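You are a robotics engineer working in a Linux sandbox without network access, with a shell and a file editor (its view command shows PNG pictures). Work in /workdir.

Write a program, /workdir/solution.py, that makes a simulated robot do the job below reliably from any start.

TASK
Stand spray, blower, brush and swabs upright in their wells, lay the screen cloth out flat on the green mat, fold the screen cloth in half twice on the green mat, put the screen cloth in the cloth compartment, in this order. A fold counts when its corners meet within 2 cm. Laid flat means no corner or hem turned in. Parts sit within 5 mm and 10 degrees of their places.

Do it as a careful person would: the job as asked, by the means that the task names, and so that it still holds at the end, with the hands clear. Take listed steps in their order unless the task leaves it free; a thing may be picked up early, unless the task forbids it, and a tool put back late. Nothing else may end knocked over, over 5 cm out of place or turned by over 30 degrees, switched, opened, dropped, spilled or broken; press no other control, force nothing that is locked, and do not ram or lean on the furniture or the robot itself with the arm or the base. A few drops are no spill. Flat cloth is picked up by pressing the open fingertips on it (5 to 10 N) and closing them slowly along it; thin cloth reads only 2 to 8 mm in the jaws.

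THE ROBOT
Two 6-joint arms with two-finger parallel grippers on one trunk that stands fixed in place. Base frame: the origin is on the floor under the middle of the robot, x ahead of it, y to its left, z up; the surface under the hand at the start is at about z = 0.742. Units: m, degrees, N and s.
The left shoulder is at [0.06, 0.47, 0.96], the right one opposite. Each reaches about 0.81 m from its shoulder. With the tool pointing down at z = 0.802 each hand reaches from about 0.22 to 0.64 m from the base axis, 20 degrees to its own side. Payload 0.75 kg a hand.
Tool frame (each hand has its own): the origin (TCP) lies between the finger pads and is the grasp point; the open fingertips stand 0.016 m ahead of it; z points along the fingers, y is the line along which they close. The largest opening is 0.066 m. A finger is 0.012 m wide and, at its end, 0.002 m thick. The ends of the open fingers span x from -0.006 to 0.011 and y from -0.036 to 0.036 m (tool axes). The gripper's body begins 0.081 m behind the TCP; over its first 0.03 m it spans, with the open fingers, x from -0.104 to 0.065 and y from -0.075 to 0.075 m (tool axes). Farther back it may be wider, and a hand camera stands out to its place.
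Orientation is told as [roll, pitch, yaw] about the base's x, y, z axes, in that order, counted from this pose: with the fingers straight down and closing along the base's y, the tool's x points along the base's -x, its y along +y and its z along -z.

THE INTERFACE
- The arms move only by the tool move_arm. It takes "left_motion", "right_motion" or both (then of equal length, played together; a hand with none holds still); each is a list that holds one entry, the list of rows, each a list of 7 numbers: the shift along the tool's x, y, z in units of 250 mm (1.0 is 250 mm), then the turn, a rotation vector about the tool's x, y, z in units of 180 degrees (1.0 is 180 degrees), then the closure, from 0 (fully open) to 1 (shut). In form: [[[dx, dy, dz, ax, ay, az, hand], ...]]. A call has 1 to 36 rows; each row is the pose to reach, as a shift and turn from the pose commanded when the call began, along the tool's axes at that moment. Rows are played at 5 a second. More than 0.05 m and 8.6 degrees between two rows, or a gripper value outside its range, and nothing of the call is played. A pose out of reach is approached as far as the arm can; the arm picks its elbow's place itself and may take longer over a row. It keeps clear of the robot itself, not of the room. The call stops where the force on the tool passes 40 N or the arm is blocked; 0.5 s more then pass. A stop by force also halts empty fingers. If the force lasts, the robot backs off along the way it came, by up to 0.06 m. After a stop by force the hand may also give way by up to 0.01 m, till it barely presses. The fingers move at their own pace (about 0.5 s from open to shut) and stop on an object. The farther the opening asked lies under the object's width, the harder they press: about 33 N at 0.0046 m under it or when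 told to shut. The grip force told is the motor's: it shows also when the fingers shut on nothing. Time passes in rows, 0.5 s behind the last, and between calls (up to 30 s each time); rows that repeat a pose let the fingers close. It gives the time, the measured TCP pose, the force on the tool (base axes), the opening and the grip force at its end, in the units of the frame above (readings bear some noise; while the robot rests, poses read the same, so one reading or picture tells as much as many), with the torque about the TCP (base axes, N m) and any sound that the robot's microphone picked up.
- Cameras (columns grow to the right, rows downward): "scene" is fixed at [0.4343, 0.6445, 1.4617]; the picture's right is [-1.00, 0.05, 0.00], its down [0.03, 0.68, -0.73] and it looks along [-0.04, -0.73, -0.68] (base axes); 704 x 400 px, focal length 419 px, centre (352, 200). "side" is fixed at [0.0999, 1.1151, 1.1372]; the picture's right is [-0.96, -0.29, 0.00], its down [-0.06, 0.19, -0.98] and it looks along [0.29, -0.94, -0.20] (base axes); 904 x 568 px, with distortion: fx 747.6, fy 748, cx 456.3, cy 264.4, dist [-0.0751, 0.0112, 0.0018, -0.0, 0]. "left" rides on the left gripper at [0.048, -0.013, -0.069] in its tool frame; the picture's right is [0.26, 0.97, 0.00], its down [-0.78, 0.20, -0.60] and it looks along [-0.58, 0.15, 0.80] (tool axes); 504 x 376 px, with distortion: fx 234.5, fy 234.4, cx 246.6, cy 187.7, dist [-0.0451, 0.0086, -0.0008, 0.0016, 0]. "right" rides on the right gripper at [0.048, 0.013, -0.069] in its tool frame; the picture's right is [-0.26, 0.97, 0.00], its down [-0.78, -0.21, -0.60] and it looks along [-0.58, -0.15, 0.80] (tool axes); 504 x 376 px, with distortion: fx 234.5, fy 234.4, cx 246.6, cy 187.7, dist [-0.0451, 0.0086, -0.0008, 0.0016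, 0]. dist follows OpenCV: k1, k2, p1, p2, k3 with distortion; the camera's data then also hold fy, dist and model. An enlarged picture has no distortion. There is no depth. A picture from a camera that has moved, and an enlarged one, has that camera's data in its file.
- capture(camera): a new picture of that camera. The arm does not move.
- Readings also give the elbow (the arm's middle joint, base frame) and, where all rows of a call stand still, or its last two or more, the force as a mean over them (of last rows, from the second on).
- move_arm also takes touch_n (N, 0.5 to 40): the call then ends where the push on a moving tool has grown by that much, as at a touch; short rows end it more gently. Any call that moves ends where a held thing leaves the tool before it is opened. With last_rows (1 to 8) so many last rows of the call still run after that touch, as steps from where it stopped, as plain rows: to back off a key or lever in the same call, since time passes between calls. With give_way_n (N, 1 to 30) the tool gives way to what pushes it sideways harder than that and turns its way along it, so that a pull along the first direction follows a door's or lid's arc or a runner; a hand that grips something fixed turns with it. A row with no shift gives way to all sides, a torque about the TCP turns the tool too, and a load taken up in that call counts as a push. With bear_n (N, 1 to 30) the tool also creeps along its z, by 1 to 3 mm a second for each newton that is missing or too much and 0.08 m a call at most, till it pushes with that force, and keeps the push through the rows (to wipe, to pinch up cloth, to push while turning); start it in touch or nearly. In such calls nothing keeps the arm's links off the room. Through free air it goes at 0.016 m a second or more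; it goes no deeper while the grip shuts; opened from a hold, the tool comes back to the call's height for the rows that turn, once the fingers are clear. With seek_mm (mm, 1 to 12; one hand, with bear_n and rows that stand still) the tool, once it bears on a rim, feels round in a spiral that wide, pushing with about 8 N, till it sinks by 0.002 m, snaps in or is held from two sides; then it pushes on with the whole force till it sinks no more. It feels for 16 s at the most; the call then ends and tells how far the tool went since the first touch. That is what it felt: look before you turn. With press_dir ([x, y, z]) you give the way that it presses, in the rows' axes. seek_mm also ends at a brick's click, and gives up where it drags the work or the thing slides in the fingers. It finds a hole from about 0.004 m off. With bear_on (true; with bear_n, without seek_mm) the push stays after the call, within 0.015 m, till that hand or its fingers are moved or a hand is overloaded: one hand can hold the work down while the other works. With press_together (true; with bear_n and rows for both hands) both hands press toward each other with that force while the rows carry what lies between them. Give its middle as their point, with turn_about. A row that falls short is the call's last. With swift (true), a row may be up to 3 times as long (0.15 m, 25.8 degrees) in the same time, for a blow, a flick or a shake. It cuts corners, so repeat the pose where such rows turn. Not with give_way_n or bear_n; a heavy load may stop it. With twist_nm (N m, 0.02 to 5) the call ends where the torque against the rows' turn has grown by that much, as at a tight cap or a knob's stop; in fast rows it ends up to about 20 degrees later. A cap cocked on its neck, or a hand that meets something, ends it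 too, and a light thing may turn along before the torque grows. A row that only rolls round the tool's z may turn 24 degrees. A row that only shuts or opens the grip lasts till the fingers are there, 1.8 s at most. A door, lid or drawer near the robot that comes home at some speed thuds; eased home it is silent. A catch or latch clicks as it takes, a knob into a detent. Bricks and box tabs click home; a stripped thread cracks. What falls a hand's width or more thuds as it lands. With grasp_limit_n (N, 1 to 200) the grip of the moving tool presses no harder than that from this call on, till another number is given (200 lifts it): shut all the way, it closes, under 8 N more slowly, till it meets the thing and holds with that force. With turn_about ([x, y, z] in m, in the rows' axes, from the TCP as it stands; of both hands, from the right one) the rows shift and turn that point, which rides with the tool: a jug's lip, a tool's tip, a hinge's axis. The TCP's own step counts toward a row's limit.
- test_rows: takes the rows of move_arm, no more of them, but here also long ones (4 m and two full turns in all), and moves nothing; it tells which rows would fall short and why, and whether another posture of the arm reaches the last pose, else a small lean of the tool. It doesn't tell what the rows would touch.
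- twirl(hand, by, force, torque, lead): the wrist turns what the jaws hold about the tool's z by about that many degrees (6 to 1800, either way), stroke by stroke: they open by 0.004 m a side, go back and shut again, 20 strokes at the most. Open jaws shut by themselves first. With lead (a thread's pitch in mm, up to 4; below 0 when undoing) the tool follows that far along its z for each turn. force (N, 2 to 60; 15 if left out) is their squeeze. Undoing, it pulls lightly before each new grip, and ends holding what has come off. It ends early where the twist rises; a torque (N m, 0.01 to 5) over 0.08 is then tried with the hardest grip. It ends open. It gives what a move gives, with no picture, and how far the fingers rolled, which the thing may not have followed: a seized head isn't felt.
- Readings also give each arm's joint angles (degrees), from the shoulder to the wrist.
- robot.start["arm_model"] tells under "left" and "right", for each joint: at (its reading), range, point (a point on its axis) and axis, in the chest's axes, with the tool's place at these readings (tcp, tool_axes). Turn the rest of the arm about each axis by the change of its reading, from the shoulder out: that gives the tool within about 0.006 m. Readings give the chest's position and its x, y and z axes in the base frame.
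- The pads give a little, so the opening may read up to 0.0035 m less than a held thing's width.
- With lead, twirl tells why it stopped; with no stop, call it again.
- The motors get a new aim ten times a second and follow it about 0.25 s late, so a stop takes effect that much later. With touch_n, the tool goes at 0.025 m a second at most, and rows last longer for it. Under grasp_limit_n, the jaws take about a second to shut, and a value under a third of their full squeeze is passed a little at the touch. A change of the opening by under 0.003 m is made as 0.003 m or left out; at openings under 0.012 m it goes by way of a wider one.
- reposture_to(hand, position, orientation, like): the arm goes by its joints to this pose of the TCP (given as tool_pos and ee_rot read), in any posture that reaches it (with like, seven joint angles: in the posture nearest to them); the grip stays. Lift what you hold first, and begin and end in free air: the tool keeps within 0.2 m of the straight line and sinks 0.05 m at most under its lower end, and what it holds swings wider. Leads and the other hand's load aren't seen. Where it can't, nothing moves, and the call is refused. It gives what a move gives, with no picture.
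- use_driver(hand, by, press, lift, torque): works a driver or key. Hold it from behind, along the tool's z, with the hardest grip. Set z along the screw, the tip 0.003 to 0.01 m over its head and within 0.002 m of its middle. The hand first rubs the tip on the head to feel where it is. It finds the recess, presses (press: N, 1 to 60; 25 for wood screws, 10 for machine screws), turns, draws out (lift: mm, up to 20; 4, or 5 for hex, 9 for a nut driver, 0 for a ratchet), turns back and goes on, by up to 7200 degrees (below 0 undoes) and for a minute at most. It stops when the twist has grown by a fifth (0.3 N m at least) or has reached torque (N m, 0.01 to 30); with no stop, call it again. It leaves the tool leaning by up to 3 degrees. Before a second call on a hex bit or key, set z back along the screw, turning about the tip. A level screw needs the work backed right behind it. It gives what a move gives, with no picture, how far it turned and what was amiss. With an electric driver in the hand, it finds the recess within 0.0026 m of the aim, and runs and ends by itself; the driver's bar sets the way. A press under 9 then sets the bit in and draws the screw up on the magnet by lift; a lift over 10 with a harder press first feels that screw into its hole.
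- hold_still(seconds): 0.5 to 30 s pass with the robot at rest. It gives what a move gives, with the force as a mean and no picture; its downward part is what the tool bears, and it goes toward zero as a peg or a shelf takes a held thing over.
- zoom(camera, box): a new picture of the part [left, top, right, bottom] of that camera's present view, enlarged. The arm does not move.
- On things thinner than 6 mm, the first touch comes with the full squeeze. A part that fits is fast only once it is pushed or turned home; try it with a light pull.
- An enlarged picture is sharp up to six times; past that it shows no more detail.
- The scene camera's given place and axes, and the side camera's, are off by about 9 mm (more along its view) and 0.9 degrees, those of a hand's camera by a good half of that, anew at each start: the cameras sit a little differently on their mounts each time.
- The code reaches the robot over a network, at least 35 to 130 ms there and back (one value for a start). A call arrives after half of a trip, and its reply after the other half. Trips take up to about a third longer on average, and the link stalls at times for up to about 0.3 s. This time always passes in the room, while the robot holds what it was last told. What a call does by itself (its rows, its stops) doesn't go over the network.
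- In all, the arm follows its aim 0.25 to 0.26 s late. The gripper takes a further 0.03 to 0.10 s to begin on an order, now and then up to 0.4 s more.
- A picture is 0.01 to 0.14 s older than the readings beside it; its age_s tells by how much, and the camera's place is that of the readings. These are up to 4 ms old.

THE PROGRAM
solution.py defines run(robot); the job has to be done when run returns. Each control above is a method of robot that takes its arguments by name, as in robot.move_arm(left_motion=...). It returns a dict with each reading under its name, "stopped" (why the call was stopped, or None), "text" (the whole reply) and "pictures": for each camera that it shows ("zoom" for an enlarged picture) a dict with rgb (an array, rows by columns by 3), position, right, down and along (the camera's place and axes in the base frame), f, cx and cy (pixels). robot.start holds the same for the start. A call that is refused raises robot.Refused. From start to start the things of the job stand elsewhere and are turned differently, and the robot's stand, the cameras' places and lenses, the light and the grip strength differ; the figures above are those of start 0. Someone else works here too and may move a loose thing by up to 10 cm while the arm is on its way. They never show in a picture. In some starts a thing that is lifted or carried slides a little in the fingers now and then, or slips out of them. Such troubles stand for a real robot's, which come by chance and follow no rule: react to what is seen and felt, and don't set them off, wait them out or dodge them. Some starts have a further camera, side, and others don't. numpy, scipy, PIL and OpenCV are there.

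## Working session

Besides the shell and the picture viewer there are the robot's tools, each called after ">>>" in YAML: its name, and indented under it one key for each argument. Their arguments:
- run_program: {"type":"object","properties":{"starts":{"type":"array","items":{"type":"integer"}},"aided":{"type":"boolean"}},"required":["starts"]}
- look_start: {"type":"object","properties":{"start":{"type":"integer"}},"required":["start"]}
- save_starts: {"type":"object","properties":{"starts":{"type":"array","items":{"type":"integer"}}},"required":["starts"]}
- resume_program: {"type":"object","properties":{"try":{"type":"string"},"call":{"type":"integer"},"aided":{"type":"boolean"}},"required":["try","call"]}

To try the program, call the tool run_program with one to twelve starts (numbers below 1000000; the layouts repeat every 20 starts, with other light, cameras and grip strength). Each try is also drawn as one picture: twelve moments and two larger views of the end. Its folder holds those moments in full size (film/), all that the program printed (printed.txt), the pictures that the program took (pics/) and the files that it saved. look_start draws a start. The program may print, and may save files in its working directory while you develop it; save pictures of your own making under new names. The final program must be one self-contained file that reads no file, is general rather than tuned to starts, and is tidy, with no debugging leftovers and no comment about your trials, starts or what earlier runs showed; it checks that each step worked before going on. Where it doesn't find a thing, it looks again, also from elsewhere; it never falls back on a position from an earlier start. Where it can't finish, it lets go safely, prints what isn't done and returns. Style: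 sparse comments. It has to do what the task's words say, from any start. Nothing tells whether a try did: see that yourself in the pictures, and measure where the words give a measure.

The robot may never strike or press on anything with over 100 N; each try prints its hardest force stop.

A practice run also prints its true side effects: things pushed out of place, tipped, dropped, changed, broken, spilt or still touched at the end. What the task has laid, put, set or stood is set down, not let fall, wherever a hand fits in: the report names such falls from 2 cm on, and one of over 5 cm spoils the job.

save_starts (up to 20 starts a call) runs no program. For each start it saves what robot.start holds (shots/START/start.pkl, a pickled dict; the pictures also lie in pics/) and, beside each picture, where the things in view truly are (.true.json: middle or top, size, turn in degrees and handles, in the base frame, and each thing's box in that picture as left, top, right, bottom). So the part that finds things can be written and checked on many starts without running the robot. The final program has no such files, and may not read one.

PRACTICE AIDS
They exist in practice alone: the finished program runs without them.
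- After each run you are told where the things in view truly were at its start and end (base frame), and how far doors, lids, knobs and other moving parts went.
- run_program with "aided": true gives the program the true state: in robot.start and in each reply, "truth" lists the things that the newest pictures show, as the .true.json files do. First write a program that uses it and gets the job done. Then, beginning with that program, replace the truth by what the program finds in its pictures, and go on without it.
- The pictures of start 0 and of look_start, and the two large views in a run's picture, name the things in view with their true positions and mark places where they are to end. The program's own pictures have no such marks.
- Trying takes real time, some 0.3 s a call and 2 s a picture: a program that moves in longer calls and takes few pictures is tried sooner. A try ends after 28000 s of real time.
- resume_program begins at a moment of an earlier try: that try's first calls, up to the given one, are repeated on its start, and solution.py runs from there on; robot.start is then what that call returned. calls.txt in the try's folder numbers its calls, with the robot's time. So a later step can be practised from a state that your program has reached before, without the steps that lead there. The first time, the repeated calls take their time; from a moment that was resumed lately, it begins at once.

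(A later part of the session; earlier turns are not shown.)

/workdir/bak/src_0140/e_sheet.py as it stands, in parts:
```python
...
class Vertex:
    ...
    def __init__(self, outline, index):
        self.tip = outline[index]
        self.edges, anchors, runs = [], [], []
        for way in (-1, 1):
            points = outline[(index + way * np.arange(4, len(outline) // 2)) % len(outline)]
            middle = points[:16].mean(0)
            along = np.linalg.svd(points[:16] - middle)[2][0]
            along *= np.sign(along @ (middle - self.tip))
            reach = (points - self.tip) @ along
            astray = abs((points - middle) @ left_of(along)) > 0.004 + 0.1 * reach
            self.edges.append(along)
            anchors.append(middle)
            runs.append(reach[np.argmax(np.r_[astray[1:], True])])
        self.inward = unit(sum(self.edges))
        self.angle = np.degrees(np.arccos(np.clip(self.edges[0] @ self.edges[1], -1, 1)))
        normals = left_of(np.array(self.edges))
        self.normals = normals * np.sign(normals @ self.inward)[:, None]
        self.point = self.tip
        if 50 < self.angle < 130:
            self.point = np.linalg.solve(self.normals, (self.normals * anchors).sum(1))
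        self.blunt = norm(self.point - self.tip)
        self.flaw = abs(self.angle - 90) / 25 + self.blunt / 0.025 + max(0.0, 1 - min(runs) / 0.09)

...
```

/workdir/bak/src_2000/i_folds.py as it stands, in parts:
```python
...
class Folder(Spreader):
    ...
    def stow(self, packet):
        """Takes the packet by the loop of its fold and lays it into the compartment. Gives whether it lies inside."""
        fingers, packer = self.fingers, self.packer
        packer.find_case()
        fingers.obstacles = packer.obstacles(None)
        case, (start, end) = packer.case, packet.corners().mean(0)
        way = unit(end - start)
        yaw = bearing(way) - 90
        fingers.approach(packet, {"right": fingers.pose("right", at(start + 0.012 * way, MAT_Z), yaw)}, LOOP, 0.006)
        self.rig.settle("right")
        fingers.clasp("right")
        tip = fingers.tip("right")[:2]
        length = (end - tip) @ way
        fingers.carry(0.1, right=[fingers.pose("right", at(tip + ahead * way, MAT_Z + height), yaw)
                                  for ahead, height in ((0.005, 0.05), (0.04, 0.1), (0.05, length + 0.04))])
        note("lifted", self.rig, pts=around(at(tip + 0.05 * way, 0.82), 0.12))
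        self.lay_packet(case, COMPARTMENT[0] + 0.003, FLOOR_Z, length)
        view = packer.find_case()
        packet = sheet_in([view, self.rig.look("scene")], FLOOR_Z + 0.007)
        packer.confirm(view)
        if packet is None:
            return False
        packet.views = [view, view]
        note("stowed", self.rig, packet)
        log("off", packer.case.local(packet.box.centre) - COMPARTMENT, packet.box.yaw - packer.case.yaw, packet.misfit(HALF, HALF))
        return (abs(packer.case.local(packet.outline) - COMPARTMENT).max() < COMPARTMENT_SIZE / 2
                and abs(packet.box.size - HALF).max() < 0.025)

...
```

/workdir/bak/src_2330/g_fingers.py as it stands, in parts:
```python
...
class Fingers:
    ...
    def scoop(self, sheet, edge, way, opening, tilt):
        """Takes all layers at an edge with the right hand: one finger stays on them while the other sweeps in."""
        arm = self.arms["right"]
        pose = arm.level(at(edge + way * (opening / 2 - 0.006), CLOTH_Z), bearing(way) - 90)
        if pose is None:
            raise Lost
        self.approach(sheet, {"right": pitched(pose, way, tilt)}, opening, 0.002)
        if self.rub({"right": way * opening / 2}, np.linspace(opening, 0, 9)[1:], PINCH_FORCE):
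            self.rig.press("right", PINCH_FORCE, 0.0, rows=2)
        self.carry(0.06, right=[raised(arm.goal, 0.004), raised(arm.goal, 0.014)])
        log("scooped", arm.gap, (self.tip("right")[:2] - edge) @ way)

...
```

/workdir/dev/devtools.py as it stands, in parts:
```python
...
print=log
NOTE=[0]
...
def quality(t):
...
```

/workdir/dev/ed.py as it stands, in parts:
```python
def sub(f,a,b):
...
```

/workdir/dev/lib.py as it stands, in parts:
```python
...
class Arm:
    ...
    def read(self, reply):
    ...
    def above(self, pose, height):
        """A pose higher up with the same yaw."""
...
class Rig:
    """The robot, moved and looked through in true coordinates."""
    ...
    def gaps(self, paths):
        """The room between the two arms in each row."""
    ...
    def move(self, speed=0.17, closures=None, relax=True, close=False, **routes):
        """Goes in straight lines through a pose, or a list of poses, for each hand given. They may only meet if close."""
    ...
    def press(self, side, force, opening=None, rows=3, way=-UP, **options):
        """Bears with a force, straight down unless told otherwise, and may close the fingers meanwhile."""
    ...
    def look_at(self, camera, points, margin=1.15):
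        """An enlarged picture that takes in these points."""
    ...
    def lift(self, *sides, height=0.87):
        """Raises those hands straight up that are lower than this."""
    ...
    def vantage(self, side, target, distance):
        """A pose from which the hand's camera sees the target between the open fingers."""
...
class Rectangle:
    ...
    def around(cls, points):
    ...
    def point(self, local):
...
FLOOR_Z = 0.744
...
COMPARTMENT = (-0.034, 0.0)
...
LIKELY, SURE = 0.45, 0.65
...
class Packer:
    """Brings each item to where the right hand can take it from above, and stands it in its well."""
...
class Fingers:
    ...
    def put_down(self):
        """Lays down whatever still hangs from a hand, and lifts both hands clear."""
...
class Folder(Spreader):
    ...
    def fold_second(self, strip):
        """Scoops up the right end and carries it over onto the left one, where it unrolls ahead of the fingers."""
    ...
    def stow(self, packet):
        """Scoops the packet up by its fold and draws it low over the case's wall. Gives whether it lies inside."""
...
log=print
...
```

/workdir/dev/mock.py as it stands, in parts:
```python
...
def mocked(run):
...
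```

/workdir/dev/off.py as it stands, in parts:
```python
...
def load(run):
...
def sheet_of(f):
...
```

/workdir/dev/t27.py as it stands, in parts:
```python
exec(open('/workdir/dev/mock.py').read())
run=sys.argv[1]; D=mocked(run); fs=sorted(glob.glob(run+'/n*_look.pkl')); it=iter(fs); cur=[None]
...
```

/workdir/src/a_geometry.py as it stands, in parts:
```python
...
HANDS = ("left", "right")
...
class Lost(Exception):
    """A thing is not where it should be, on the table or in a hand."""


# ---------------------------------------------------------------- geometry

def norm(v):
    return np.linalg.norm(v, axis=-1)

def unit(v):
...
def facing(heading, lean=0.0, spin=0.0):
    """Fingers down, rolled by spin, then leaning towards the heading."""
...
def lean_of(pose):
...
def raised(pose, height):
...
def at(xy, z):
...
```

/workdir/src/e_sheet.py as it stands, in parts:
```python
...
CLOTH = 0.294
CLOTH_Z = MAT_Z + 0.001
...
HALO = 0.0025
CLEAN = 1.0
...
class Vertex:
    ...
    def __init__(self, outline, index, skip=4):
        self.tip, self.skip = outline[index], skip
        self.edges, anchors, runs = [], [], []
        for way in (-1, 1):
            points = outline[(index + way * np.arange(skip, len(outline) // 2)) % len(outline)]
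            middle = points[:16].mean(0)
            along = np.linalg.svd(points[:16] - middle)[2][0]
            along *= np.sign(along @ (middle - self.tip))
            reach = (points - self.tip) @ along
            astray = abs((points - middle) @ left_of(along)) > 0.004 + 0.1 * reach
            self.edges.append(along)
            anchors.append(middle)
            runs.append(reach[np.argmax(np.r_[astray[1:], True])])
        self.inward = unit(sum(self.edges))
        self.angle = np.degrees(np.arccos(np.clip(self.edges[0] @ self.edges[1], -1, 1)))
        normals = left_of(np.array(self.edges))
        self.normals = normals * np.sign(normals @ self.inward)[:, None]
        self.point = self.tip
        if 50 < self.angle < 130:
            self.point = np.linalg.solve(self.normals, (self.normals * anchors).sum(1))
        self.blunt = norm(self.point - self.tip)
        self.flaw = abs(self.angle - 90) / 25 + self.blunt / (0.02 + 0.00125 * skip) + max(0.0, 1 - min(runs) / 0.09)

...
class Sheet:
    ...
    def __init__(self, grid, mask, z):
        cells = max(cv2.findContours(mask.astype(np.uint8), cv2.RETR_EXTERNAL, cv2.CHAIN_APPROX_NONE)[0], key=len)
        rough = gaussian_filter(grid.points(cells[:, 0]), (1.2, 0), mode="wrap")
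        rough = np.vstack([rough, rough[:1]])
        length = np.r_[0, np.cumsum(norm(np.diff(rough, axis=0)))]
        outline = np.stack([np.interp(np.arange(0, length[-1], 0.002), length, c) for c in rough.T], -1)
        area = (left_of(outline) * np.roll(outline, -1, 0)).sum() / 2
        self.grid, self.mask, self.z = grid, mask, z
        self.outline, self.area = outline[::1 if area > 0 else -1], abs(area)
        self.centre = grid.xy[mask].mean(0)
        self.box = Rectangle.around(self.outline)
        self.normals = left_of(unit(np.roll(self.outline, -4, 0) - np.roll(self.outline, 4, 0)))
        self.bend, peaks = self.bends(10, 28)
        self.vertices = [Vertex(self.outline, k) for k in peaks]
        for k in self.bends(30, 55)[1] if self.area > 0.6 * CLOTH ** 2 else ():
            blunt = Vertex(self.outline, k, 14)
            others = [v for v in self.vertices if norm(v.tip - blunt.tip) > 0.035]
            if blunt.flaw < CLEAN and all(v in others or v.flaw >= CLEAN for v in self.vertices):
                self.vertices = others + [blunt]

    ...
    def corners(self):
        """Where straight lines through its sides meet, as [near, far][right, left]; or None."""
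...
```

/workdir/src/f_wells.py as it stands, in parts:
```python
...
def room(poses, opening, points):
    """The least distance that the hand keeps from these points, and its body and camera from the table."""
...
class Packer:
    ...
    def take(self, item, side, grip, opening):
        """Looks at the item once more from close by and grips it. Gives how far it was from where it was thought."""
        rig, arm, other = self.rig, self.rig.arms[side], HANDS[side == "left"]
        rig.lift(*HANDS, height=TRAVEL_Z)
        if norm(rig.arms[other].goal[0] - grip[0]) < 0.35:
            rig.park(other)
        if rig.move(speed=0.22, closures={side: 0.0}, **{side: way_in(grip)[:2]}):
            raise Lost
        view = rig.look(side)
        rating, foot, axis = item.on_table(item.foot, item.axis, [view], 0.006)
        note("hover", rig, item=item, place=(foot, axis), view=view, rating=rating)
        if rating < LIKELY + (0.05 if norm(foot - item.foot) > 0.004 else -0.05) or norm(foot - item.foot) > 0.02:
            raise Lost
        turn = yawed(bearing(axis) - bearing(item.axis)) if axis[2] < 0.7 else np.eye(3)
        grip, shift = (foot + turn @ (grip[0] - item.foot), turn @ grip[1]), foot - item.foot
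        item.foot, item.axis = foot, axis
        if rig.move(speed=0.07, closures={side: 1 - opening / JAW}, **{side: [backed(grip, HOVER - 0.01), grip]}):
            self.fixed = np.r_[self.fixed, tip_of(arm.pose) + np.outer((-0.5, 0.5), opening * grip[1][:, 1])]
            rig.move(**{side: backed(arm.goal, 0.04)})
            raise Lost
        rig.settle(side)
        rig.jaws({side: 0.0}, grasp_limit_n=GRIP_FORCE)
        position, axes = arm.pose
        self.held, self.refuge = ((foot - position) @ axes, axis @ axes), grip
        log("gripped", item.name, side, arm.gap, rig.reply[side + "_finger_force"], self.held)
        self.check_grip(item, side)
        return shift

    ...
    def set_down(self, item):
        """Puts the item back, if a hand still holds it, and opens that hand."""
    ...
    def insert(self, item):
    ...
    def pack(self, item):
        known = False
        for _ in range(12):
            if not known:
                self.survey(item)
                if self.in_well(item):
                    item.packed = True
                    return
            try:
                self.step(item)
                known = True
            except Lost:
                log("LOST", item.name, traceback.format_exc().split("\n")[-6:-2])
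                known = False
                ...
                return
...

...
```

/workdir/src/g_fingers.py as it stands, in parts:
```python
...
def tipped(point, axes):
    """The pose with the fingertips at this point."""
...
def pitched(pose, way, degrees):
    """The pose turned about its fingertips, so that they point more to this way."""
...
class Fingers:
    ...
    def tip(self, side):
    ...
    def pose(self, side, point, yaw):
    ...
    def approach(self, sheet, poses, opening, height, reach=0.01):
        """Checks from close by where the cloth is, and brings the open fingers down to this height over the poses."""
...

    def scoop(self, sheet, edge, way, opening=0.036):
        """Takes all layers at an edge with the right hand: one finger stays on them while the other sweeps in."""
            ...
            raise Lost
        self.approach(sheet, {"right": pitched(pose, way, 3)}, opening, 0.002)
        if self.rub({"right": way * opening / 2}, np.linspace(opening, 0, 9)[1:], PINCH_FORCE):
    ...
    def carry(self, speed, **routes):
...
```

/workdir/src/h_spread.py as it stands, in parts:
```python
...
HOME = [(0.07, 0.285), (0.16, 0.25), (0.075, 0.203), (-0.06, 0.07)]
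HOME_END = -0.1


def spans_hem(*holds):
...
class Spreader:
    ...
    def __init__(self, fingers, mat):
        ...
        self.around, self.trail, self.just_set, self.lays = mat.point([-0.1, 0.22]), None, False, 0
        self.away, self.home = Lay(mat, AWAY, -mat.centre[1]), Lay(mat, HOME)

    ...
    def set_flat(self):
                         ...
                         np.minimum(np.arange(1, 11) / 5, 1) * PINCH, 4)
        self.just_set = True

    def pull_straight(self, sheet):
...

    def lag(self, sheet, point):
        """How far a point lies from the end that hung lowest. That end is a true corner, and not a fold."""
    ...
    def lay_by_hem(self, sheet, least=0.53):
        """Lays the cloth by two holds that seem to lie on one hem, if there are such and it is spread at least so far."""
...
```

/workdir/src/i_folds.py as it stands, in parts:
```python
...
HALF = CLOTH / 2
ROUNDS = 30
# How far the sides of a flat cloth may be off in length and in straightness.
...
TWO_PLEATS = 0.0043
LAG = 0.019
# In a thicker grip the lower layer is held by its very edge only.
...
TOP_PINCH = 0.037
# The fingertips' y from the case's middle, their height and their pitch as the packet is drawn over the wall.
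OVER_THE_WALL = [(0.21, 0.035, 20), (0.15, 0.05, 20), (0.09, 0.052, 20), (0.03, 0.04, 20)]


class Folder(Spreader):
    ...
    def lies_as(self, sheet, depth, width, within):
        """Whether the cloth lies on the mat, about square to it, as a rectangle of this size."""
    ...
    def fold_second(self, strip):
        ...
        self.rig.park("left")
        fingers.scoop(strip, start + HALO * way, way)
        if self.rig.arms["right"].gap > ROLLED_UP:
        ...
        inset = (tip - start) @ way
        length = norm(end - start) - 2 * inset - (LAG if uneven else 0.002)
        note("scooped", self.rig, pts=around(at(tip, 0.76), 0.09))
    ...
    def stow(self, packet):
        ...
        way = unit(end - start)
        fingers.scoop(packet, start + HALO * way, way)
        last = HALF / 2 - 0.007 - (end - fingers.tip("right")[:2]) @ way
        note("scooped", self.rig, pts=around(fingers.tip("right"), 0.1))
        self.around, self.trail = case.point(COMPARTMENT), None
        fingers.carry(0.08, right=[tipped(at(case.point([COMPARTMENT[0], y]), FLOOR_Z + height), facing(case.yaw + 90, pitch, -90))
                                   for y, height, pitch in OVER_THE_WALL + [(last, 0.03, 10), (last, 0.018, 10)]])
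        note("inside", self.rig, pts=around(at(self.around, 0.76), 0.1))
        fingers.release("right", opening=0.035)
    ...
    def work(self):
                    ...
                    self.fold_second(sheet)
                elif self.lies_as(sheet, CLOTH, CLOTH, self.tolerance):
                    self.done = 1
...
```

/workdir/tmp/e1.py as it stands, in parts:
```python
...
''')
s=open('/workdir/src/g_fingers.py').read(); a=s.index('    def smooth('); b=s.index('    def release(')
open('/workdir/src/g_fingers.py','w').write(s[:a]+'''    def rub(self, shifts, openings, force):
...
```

View /workdir/tmp/g.png

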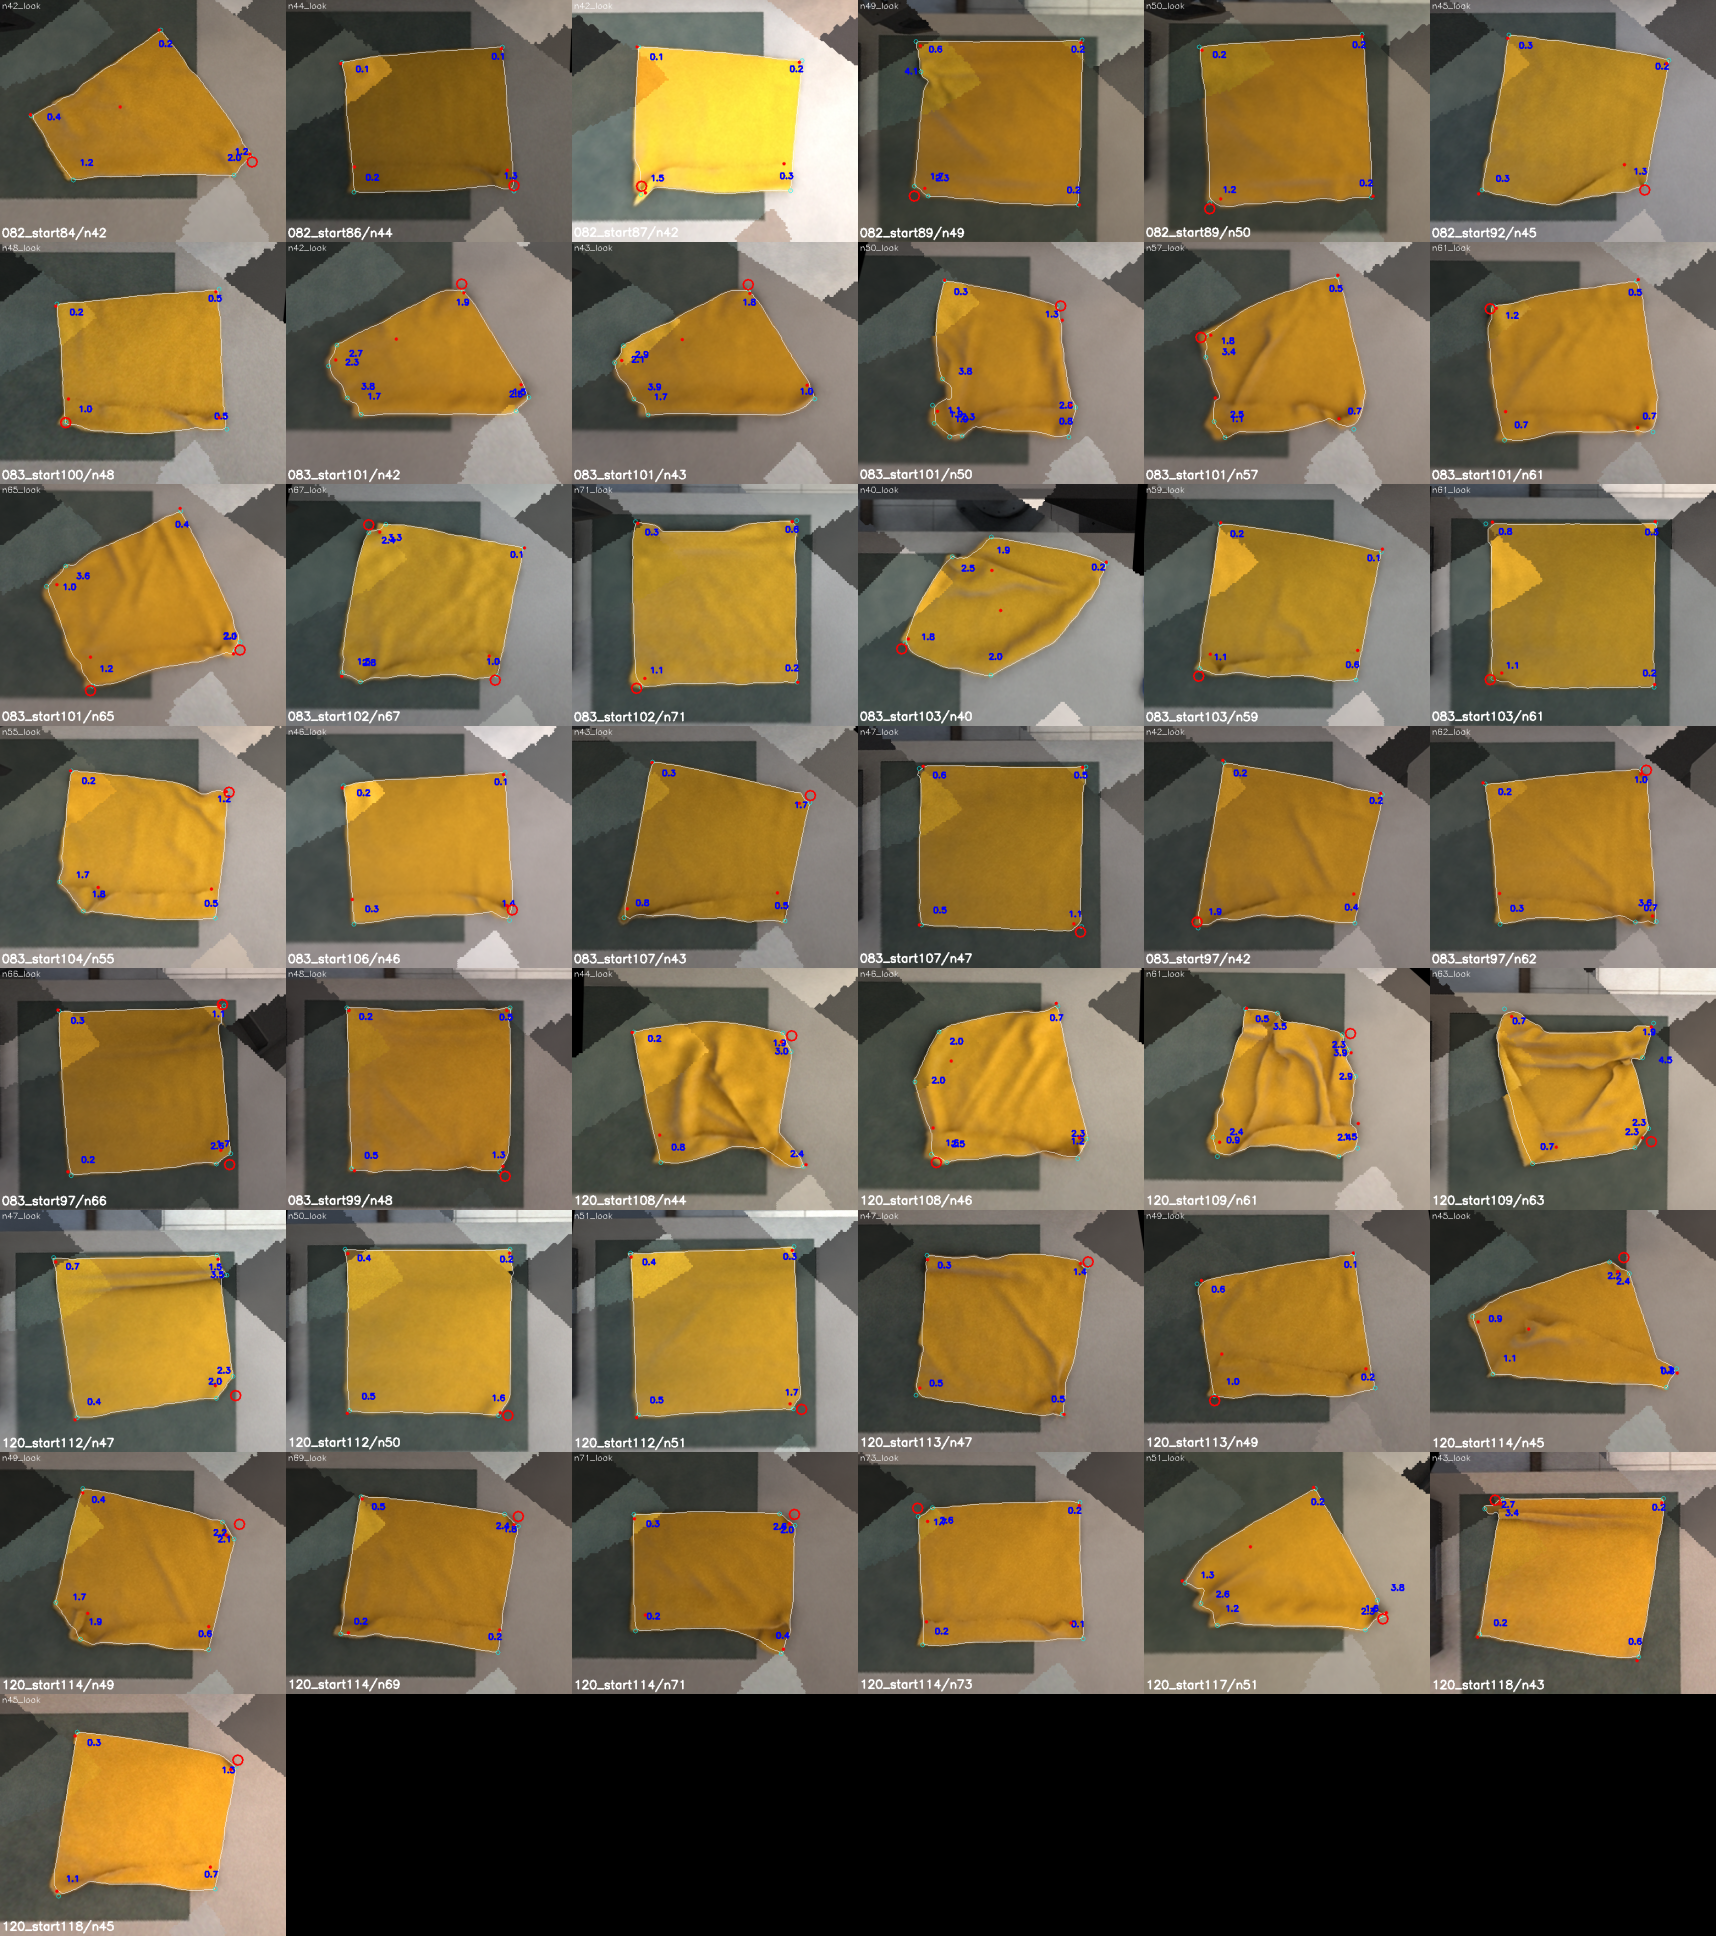

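```bash
cd /workdir; cat > /tmp/e.py <<'E'
import sys; sys.path.insert(0,'/workdir/dev')
from ed import sub
import os; os.chdir('/workdir')
f='src/e_sheet.py'
sub(f,"        self.tip, self.skip = outline[index], skip","        self.tip = outline[index]")
sub(f,"                self.vertices = others + [blunt]","                blunt.flaw = (blunt.flaw + CLEAN) / 2\n                self.vertices = others + [blunt]")
f='src/a_geometry.py'
sub(f,'''or in a hand."""

''','''or in a hand."""


class Moved(Lost):
    """An item has been seen in another place."""

''')
f='src/f_wells.py'
sub(f,'''        if rating < LIKELY + (0.05 if''','''        if rating > SURE and norm(foot - item.foot) > 0.02:
            item.foot, item.axis = foot, axis
            raise Moved
        if rating < LIKELY + (0.05 if''')
sub(f,'''            except Lost:
                log("LOST", item.name''','''            except Lost as lost:
                log("LOST", item.name''')
sub(f,'''                known = False
                self.set_down(item)''','''                known = isinstance(lost, Moved)
                self.set_down(item)''')
f='src/g_fingers.py'
sub(f,"def scoop(self, sheet, edge, way, opening=0.036):","def scoop(self, sheet, edge, way, tilt, opening=0.036):")
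sub(f,"pitched(pose, way, 3)","pitched(pose, way, tilt)")
f='src/h_spread.py'
sub(f,'''        self.away, self.home =''','''        self.smooth = False
        self.away, self.home =''')
sub(f,'''    def lag(self''','''    def smooth_corners(self, sheet):
        """Skims out over each corner, so that one which stands up is laid over, and presses it flat."""
        self.smooth = True
        for pair in sheet.corners():
            starts, ends = ({side: self.fingers.pose(side, at(corner + far * unit(sheet.centre - corner), CLOTH_Z), None)
                             for side, corner in zip(HANDS[::-1], pair)} for far in (0.05, 0.01))
            starts, ends = ({side: raised(pose, 0.006 * np.sin(np.radians(lean_of(pose)))) for side, pose in poses.items()}
                            for poses in (starts, ends))
            self.fingers.approach(None, starts, 0.008, SKIM)
            self.rig.move(speed=0.05, relax=False, **{side: raised(pose, SKIM) for side, pose in ends.items()})
            for side in HANDS:
                self.rig.press(side, 3, rows=4, bear_on=True)
            self.rig.lift(*HANDS, height=0.8)

    def lag(self''')
sub(f,"HOME_END = -0.1\n","HOME_END = -0.1\nSKIM = 0.004\n")
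sub(f,"        self.just_set = True\n","        self.just_set, self.smooth = True, False\n")
f='src/i_folds.py'
sub(f,"LAG = 0.019","LAG = 0.017")
sub(f,"(LAG if uneven else 0.002)","uneven * LAG")
sub(f,"ROUNDS = 30","ROUNDS = 40")
sub(f,"fingers.scoop(strip, start + HALO * way, way)","fingers.scoop(strip, start + HALO * way, way, 3)")
sub(f,"fingers.scoop(packet, start + HALO * way, way)","fingers.scoop(packet, start + HALO * way, way, 9)")
sub(f,'''# The fingertips' y from the case's middle, their height and their pitch as the packet is drawn over the wall.
OVER_THE_WALL = [(0.21, 0.035, 20), (0.15, 0.05, 20), (0.09, 0.052, 20), (0.03, 0.04, 20)]
''','''# The fingertips' y from the case's middle and their height as the packet is drawn over the wall.
OVER_THE_WALL = [(0.21, 0.03), (0.15, 0.047), (0.09, 0.047), (0.03, 0.04)]
# With the fingers pointing ahead like this the bottom layer does the pulling, and the others ride on it.
DRAG_PITCH = -27
''')
sub(f,'''        last = HALF / 2 - 0.007 - (end - fingers.tip("right")[:2]) @ way
''','''        tip = fingers.tip("right")
        last = HALF / 2 - 0.003 - (end - tip[:2]) @ way
''')
sub(f,'''        fingers.carry(0.08, right=[tipped(at(case.point([COMPARTMENT[0], y]), FLOOR_Z + height), facing(case.yaw + 90, pitch, -90))
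                                   for y, height, pitch in OVER_THE_WALL + [(last, 0.03, 10), (last, 0.018, 10)]])
''','''        track = [at(case.point([COMPARTMENT[0] + 0.006, y]), FLOOR_Z + height)
                 for y, height in OVER_THE_WALL + [(last, 0.03), (last, 0.018)]]
        route = [tipped(point, facing(case.yaw + 90, DRAG_PITCH, -90)) for point in [at(tip, FLOOR_Z + 0.016)] + track]
        fingers.carry(0.08, right=route[:1])
        fingers.carry(0.08, right=route[1:])
''')
sub(f,'''                elif self.lies_as(sheet, CLOTH, CLOTH, self.tolerance):''','''                elif not self.smooth and self.lies_as(sheet, CLOTH, CLOTH, (self.tolerance[0], 0.022)):
                    self.smooth_corners(sheet)
                elif self.lies_as(sheet, CLOTH, CLOTH, self.tolerance):''')
E
python3 /tmp/e.py; cat > dev/vary.py <<'E'
ROUNDS=22
_note=note
def note(name,rig,sheet=None,pts=None,**k):
    _note(name,rig,sheet,pts,**k)
    t=rig.robot.truth.get('screen cloth',{})
    if name in ('look','stowed') and sheet is not None and 'PACKET' in quality(t):
        c=at(sheet.box.point(sheet.box.size/2-.012),.748)
        vs=[rig.look_at(s,around(c,.04),1.0) for s in (HANDS if name=='look' else HANDS[1:])]
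        for v in vs: v.cache={}
        pickle.dump(([v.__dict__ for v in vs],t),open('n%02d_corner.pkl'%NOTE[0],'wb'))
E
python3 dev/build.py lib; cat > /tmp/sk.py <<'E'
exec(open('/workdir/dev/off.py').read())
for run,n in (('120_start113','n51'),('120_start117','n43'),('083_start103','n61'),('120_start110','n43')):
    D=load('runs/'+run); s,t=sheet_of('runs/%s/%s_look.pkl'%(run,n))
    for pair in s.corners():
        P={}
        for side,c in zip(HANDS[::-1],pair):
            ps=[D.fingers.pose(side,at(c+far*unit(s.centre-c),CLOTH_Z+.004),None) for far in (.05,.01)]; P[side]=ps
            print(run,side,c,[round(lean_of(p)) for p in ps],round(room(ps,.008,D.fingers.obstacles)*1000),D.rig.arms[side].above(ps[0],.12)[0])
        print(D.rig.gaps(P))
for n in ('n47','n49','n51','n69','n71','n73'):
    D=load('runs/120_start114'); s,t=sheet_of('runs/120_start114/%s_look.pkl'%n); D.trail=np.array([-1.,0])
    D.fingers.pinch=lambda *a,**k:None; D.hang_and_lay=lambda turn,lay:print('LAY',round(turn),lay is D.home); D.set_flat=lambda:None
    print(n); print(D.lay_by_hem(s))
E
python3 /tmp/sk.py; python3 dev/build.py dev; cat dev/t27.py | head -40
```

```text
120_start113 right [ 0.281 -0.247] [0, 0] 18 [ 0.316 -0.212  0.883]
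120_start113 left [0.282 0.052] [0, 0] 22 [0.317 0.016 0.883]
[0.025 0.081]
120_start113 right [ 0.576 -0.243] [0, 0] 29 [ 0.541 -0.208  0.883]
120_start113 left [0.578 0.047] [20, 22] 40 [0.538 0.016 0.882]
[0.095 0.15 ]
120_start117 right [ 0.284 -0.246] [0, 0] 21 [ 0.319 -0.21   0.883]
120_start117 left [0.282 0.052] [0, 0] 22 [0.317 0.017 0.883]
[0.025 0.08 ]
120_start117 right [ 0.583 -0.242] [0, 0] 27 [ 0.547 -0.207  0.883]
120_start117 left [0.578 0.055] [20, 20] 43 [0.539 0.023 0.882]
[0.1   0.153]
083_start103 right [ 0.282 -0.247] [0, 0] 19 [ 0.317 -0.211  0.883]
083_start103 left [0.282 0.053] [0, 0] 22 [0.317 0.017 0.883]
[0.025 0.081]
083_start103 right [ 0.577 -0.245] [0, 0] 28 [ 0.541 -0.21   0.883]
083_start103 left [0.581 0.048] [22, 22] 40 [0.54  0.018 0.882]
[0.101 0.154]
120_start110 right [ 0.283 -0.244] [0, 0] 22 [ 0.318 -0.208  0.883]
120_start110 left [0.28  0.055] [0, 0] 19 [0.316 0.02  0.883]
[0.024 0.08 ]
120_start110 right [ 0.579 -0.231] [0, 0] 34 [ 0.542 -0.197  0.883]
120_start110 left [0.578 0.06 ] [18, 20] 43 [0.539 0.027 0.882]
[0.09  0.149]
n47
  plan 7.89 4.67 [('Vertex', array([0.332, 0.144]), 0.51), ('Hold', array([ 0.358, -0.053]), 1.0)] turn -8 False
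  plan 8.09 4.89 [('Vertex', array([0.332, 0.144]), 0.51), ('Hold', array([ 0.356, -0.043]), 1.02)] turn -8 False
LAY -8 False
True
n49
  plan 3.53 1.87 [('Vertex', array([0.36 , 0.163]), 0.91), ('Vertex', array([ 0.295, -0.123]), 0.37)] turn 12 True
  plan 6.09 4.01 [('Hold', array([0.344, 0.09 ]), 1.06), ('Vertex', array([ 0.295, -0.123]), 0.37)] turn 13 False
  plan 6.1 4.05 [('Hold', array([0.348, 0.1  ]), 1.18), ('Vertex', array([ 0.295, -0.123]), 0.37)] turn 13 False
  plan 6.19 4.08 [('Hold', array([0.351, 0.109]), 1.3), ('Vertex', array([ 0.295, -0.123]), 0.37)] turn 13 False
  plan 6.51 4.41 [('Hold', array([0.341, 0.081]), 1.14), ('Vertex', array([ 0.295, -0.123]), 0.37)] turn 12 False
  plan 6.51 4.45 [('Vertex', array([0.36 , 0.163]), 0.91), ('Hold', array([ 0.303, -0.074]), 1.08)] turn 13 False
LAY 12 True
True
n51
  plan 7.25 3.55 [('Hold', array([0.513, 0.161]), 1.01), ('Vertex', array([0.298, 0.122]), 0.23)] turn 79 False
  plan 9.45 3.93 [('Hold', array([0.503, 0.159]), 1.06), ('Vertex', array([0.298, 0.122]), 0.23)] turn 79 False
  plan 6.13 4.21 [('Vertex', array([0.298, 0.122]), 0.23), ('Hold', array([ 0.343, -0.089]), 1.11)] turn -13 False
  plan 7.24 4.52 [('Vertex', array([0.298, 0.122]), 0.23), ('Hold', array([ 0.335, -0.071]), 1.15)] turn -11 False
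  plan 7.25 4.58 [('Vertex', array([0.298, 0.122]), 0.23), ('Hold', array([ 0.34, -0.08]), 1.22)] turn -12 False
  plan 6.54 4.64 [('Vertex', array([0.298, 0.122]), 0.23), ('Hold', array([ 0.345, -0.099]), 1.46)] turn -12 False
LAY -13 False
True
n69
  plan 3.37 1.47 [('Vertex', array([0.597, 0.118]), 0.18), ('Vertex', array([ 0.563, -0.168]), 0.2)] turn 6 False
  plan 3.38 2.05 [('Vertex', array([0.349, 0.155]), 0.74), ('Vertex', array([ 0.313, -0.131]), 0.5)] turn 7 True
  plan 5.91 3.87 [('Hold', array([0.34 , 0.101]), 1.01), ('Vertex', array([ 0.313, -0.131]), 0.5)] turn 6 False
  plan 7.31 4.24 [('Vertex', array([0.597, 0.118]), 0.18), ('Hold', array([ 0.565, -0.117]), 1.06)] turn 7 False
  plan 6.31 4.26 [('Hold', array([0.338, 0.091]), 1.08), ('Vertex', array([ 0.313, -0.131]), 0.5)] turn 6 False
  plan 6.28 4.38 [('Vertex', array([0.349, 0.155]), 0.74), ('Hold', array([ 0.316, -0.077]), 1.08)] turn 8 False
LAY 6 False
True
n71
  plan 2.85 1.6 [('Vertex', array([0.379, 0.146]), 0.77), ('Vertex', array([ 0.379, -0.145]), 0.28)] turn 0 True
  plan 5.33 3.42 [('Hold', array([0.376, 0.095]), 1.09), ('Vertex', array([ 0.379, -0.145]), 0.28)] turn -1 False
  plan 5.61 3.66 [('Hold', array([0.375, 0.085]), 1.11), ('Vertex', array([ 0.379, -0.145]), 0.28)] turn -1 False
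  plan 5.88 3.89 [('Hold', array([0.375, 0.075]), 1.1), ('Vertex', array([ 0.379, -0.145]), 0.28)] turn -1 False
  plan 5.9 3.91 [('Hold', array([0.375, 0.065]), 1.0), ('Vertex', array([ 0.379, -0.145]), 0.28)] turn -1 False
  plan 7.07 4.17 [('Hold', array([0.375, 0.055]), 1.0), ('Vertex', array([ 0.379, -0.145]), 0.28)] turn -1 False
LAY 0 True
True
n73
  plan 2.74 0.82 [('Vertex', array([0.577, 0.166]), 0.1), ('Vertex', array([ 0.589, -0.126]), 0.2)] turn -3 False
  plan 2.46 1.19 [('Vertex', array([0.329, 0.16 ]), 0.2), ('Vertex', array([ 0.34 , -0.134]), 0.72)] turn -3 True
  plan 5.09 3.2 [('Vertex', array([0.329, 0.16 ]), 0.2), ('Hold', array([ 0.338, -0.079]), 1.07)] turn -3 False
  plan 5.32 3.45 [('Vertex', array([0.329, 0.16 ]), 0.2), ('Hold', array([ 0.336, -0.07 ]), 1.1)] turn -2 False
  plan 5.44 3.55 [('Vertex', array([0.329, 0.16 ]), 0.2), ('Hold', array([ 0.336, -0.06 ]), 1.02)] turn -2 False
  plan 6.36 3.72 [('Vertex', array([0.329, 0.16 ]), 0.2), ('Hold', array([ 0.335, -0.05 ]), 1.0)] turn -2 False
LAY -3 True
True
exec(open('/workdir/dev/mock.py').read())
run=sys.argv[1]; D=mocked(run); fs=sorted(glob.glob(run+'/n*_look.pkl')); it=iter(fs); cur=[None]
def see_cloth(rig,around,sides=HANDS,distance=.48,z=CLOTH_Z):
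    f=next(it); s,t=sheet_of(f); cur[0]=s; rig.lift(*sides,height=.9)
    rig.move(speed=.22,closures=dict.fromkeys(sides,0.0),**{side:rig.vantage(side,at(s.centre,z),distance) for side in sides}); print(f[-12:],t.get('lies_open'),sides,round(rig.robot.t)); return s
Rig.look=lambda s,c,box=None:cur[0].views[-1]
import contextlib as C
class S(C.suppress):
    def __exit__(s,t,v,tb):
        if t is Lost and traceback.extract_tb(tb)[0].name=='work': print('  LOST',[f.name for f in traceback.extract_tb(tb)])
        return super().__exit__(t,v,tb)
C.suppress=S
Packer.find_case=lambda s:cur[0].views[0]; Packer.confirm=lambda s,v:None
try: D.work()
except StopIteration: pass
```

```bash
cd /workdir; python3 dev/t27.py runs/120_start110 2>&1 | tail -22 | cut -c1-160; python3 dev/build.py; python3 -m pyflakes solution.py 2>&1 | head -20; wc solution.py; cp solution.py bak/final_0145.py; python3 dev/build.py dev
```

```text
  plan -8.81 -9.38 [('Hold', array([0.33 , 0.305]), 0.0), ('Hold', array([ 0.348, -0.083]), 1.05)] turn -3 False
  settled [('right', array([-0. , -0.1, -0. ]), array([-0., -0.,  0.,  0.,  0., -0.]), True)]
pinched [('right', 0.003)]
span 0.38739629295977973 [0.003, 0.003]
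Traceback (most recent call last):
  File "<string>", line 2119, in <genexpr>
  File "<string>", line 1933, in draw_out
  File "<string>", line 2103, in widen
  File "<string>", line 1880, in look
  File "/workdir/dev/t27.py", line 4, in see_cloth
    f=next(it); s,t=sheet_of(f); cur[0]=s; rig.lift(*sides,height=.9)
StopIteration

The above exception was the direct cause of the following exception:

Traceback (most recent call last):
  File "/workdir/dev/t27.py", line 14, in <module>
    try: D.work()
         ~~~~~~^^
  File "<string>", line 2253, in work
  File "<string>", line 2119, in step
RuntimeError: generator raised StopIteration
python3.13: No module named pyflakes
  2248  13456 115061 solution.py
```

```bash
cd /workdir; cat > /tmp/m.py <<'E'
exec(open('/workdir/dev/mock.py').read())
run='runs/120_start110'; D=mocked(run); rig=D.rig
def go(n):
    s,t=sheet_of(run+'/%s_look.pkl'%n); rig.lift(*HANDS,height=.9); Rig.look=lambda r,c,box=None:s.views[-1]
    rig.move(speed=.22,closures=dict.fromkeys(HANDS,0.0),**{side:rig.vantage(side,at(s.centre,CLOTH_Z),.48) for side in HANDS}); print(n,rig.robot.t); return s
D.smooth_corners(go('n43')); D.fingers.put_down(); print(rig.robot.t)
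D.fold_second(go('n45')); D.fingers.put_down()
s=go('n48'); Packer.find_case=lambda p:s.views[0]; Packer.confirm=lambda s,v:None
print(D.stow(s))
E
python3 /tmp/m.py 2>&1 | cut -c1-200
```

```text
n43 3.4
  settled [('left', array([-0. ,  0.1, -0. ]), array([-0., -0.,  0., -0.,  0., -0.]), True), ('right', array([-0.1, -0.1, -0. ]), array([ 0., -0.,  0., -0.,  0., -0.]), True)]
  settled [('left', array([-0. ,  0. , -0.1]), array([-0., -0.,  0., -0.,  0., -0.]), True), ('right', array([-0.1, -0. , -0. ]), array([-0., -0.,  0., -0.,  0., -0.]), True)]
27.199999999999996
n45 31.199999999999996
  settled [('right', array([-0.1, -0. , -0. ]), array([-0., -0.,  0., -0.,  0., -0.]), True)]
scooped 0.003 0.026972750813245943
  settled [('right', array([-0., -0., -0.]), array([-0., -0.,  0.,  0.,  0., -0.]), True)]
pinched [('right', 0.003)]
n48 76.20000000000002
  settled [('right', array([-0.1, -0.1, -0. ]), array([-0., -0.,  0., -0.,  0., -0.]), True)]
scooped 0.003 0.02631433182053258
off [0.009 0.439] 0.017294445379148243 (np.float64(0.004161044146689469), np.float64(0.009822179380289503))
False
```

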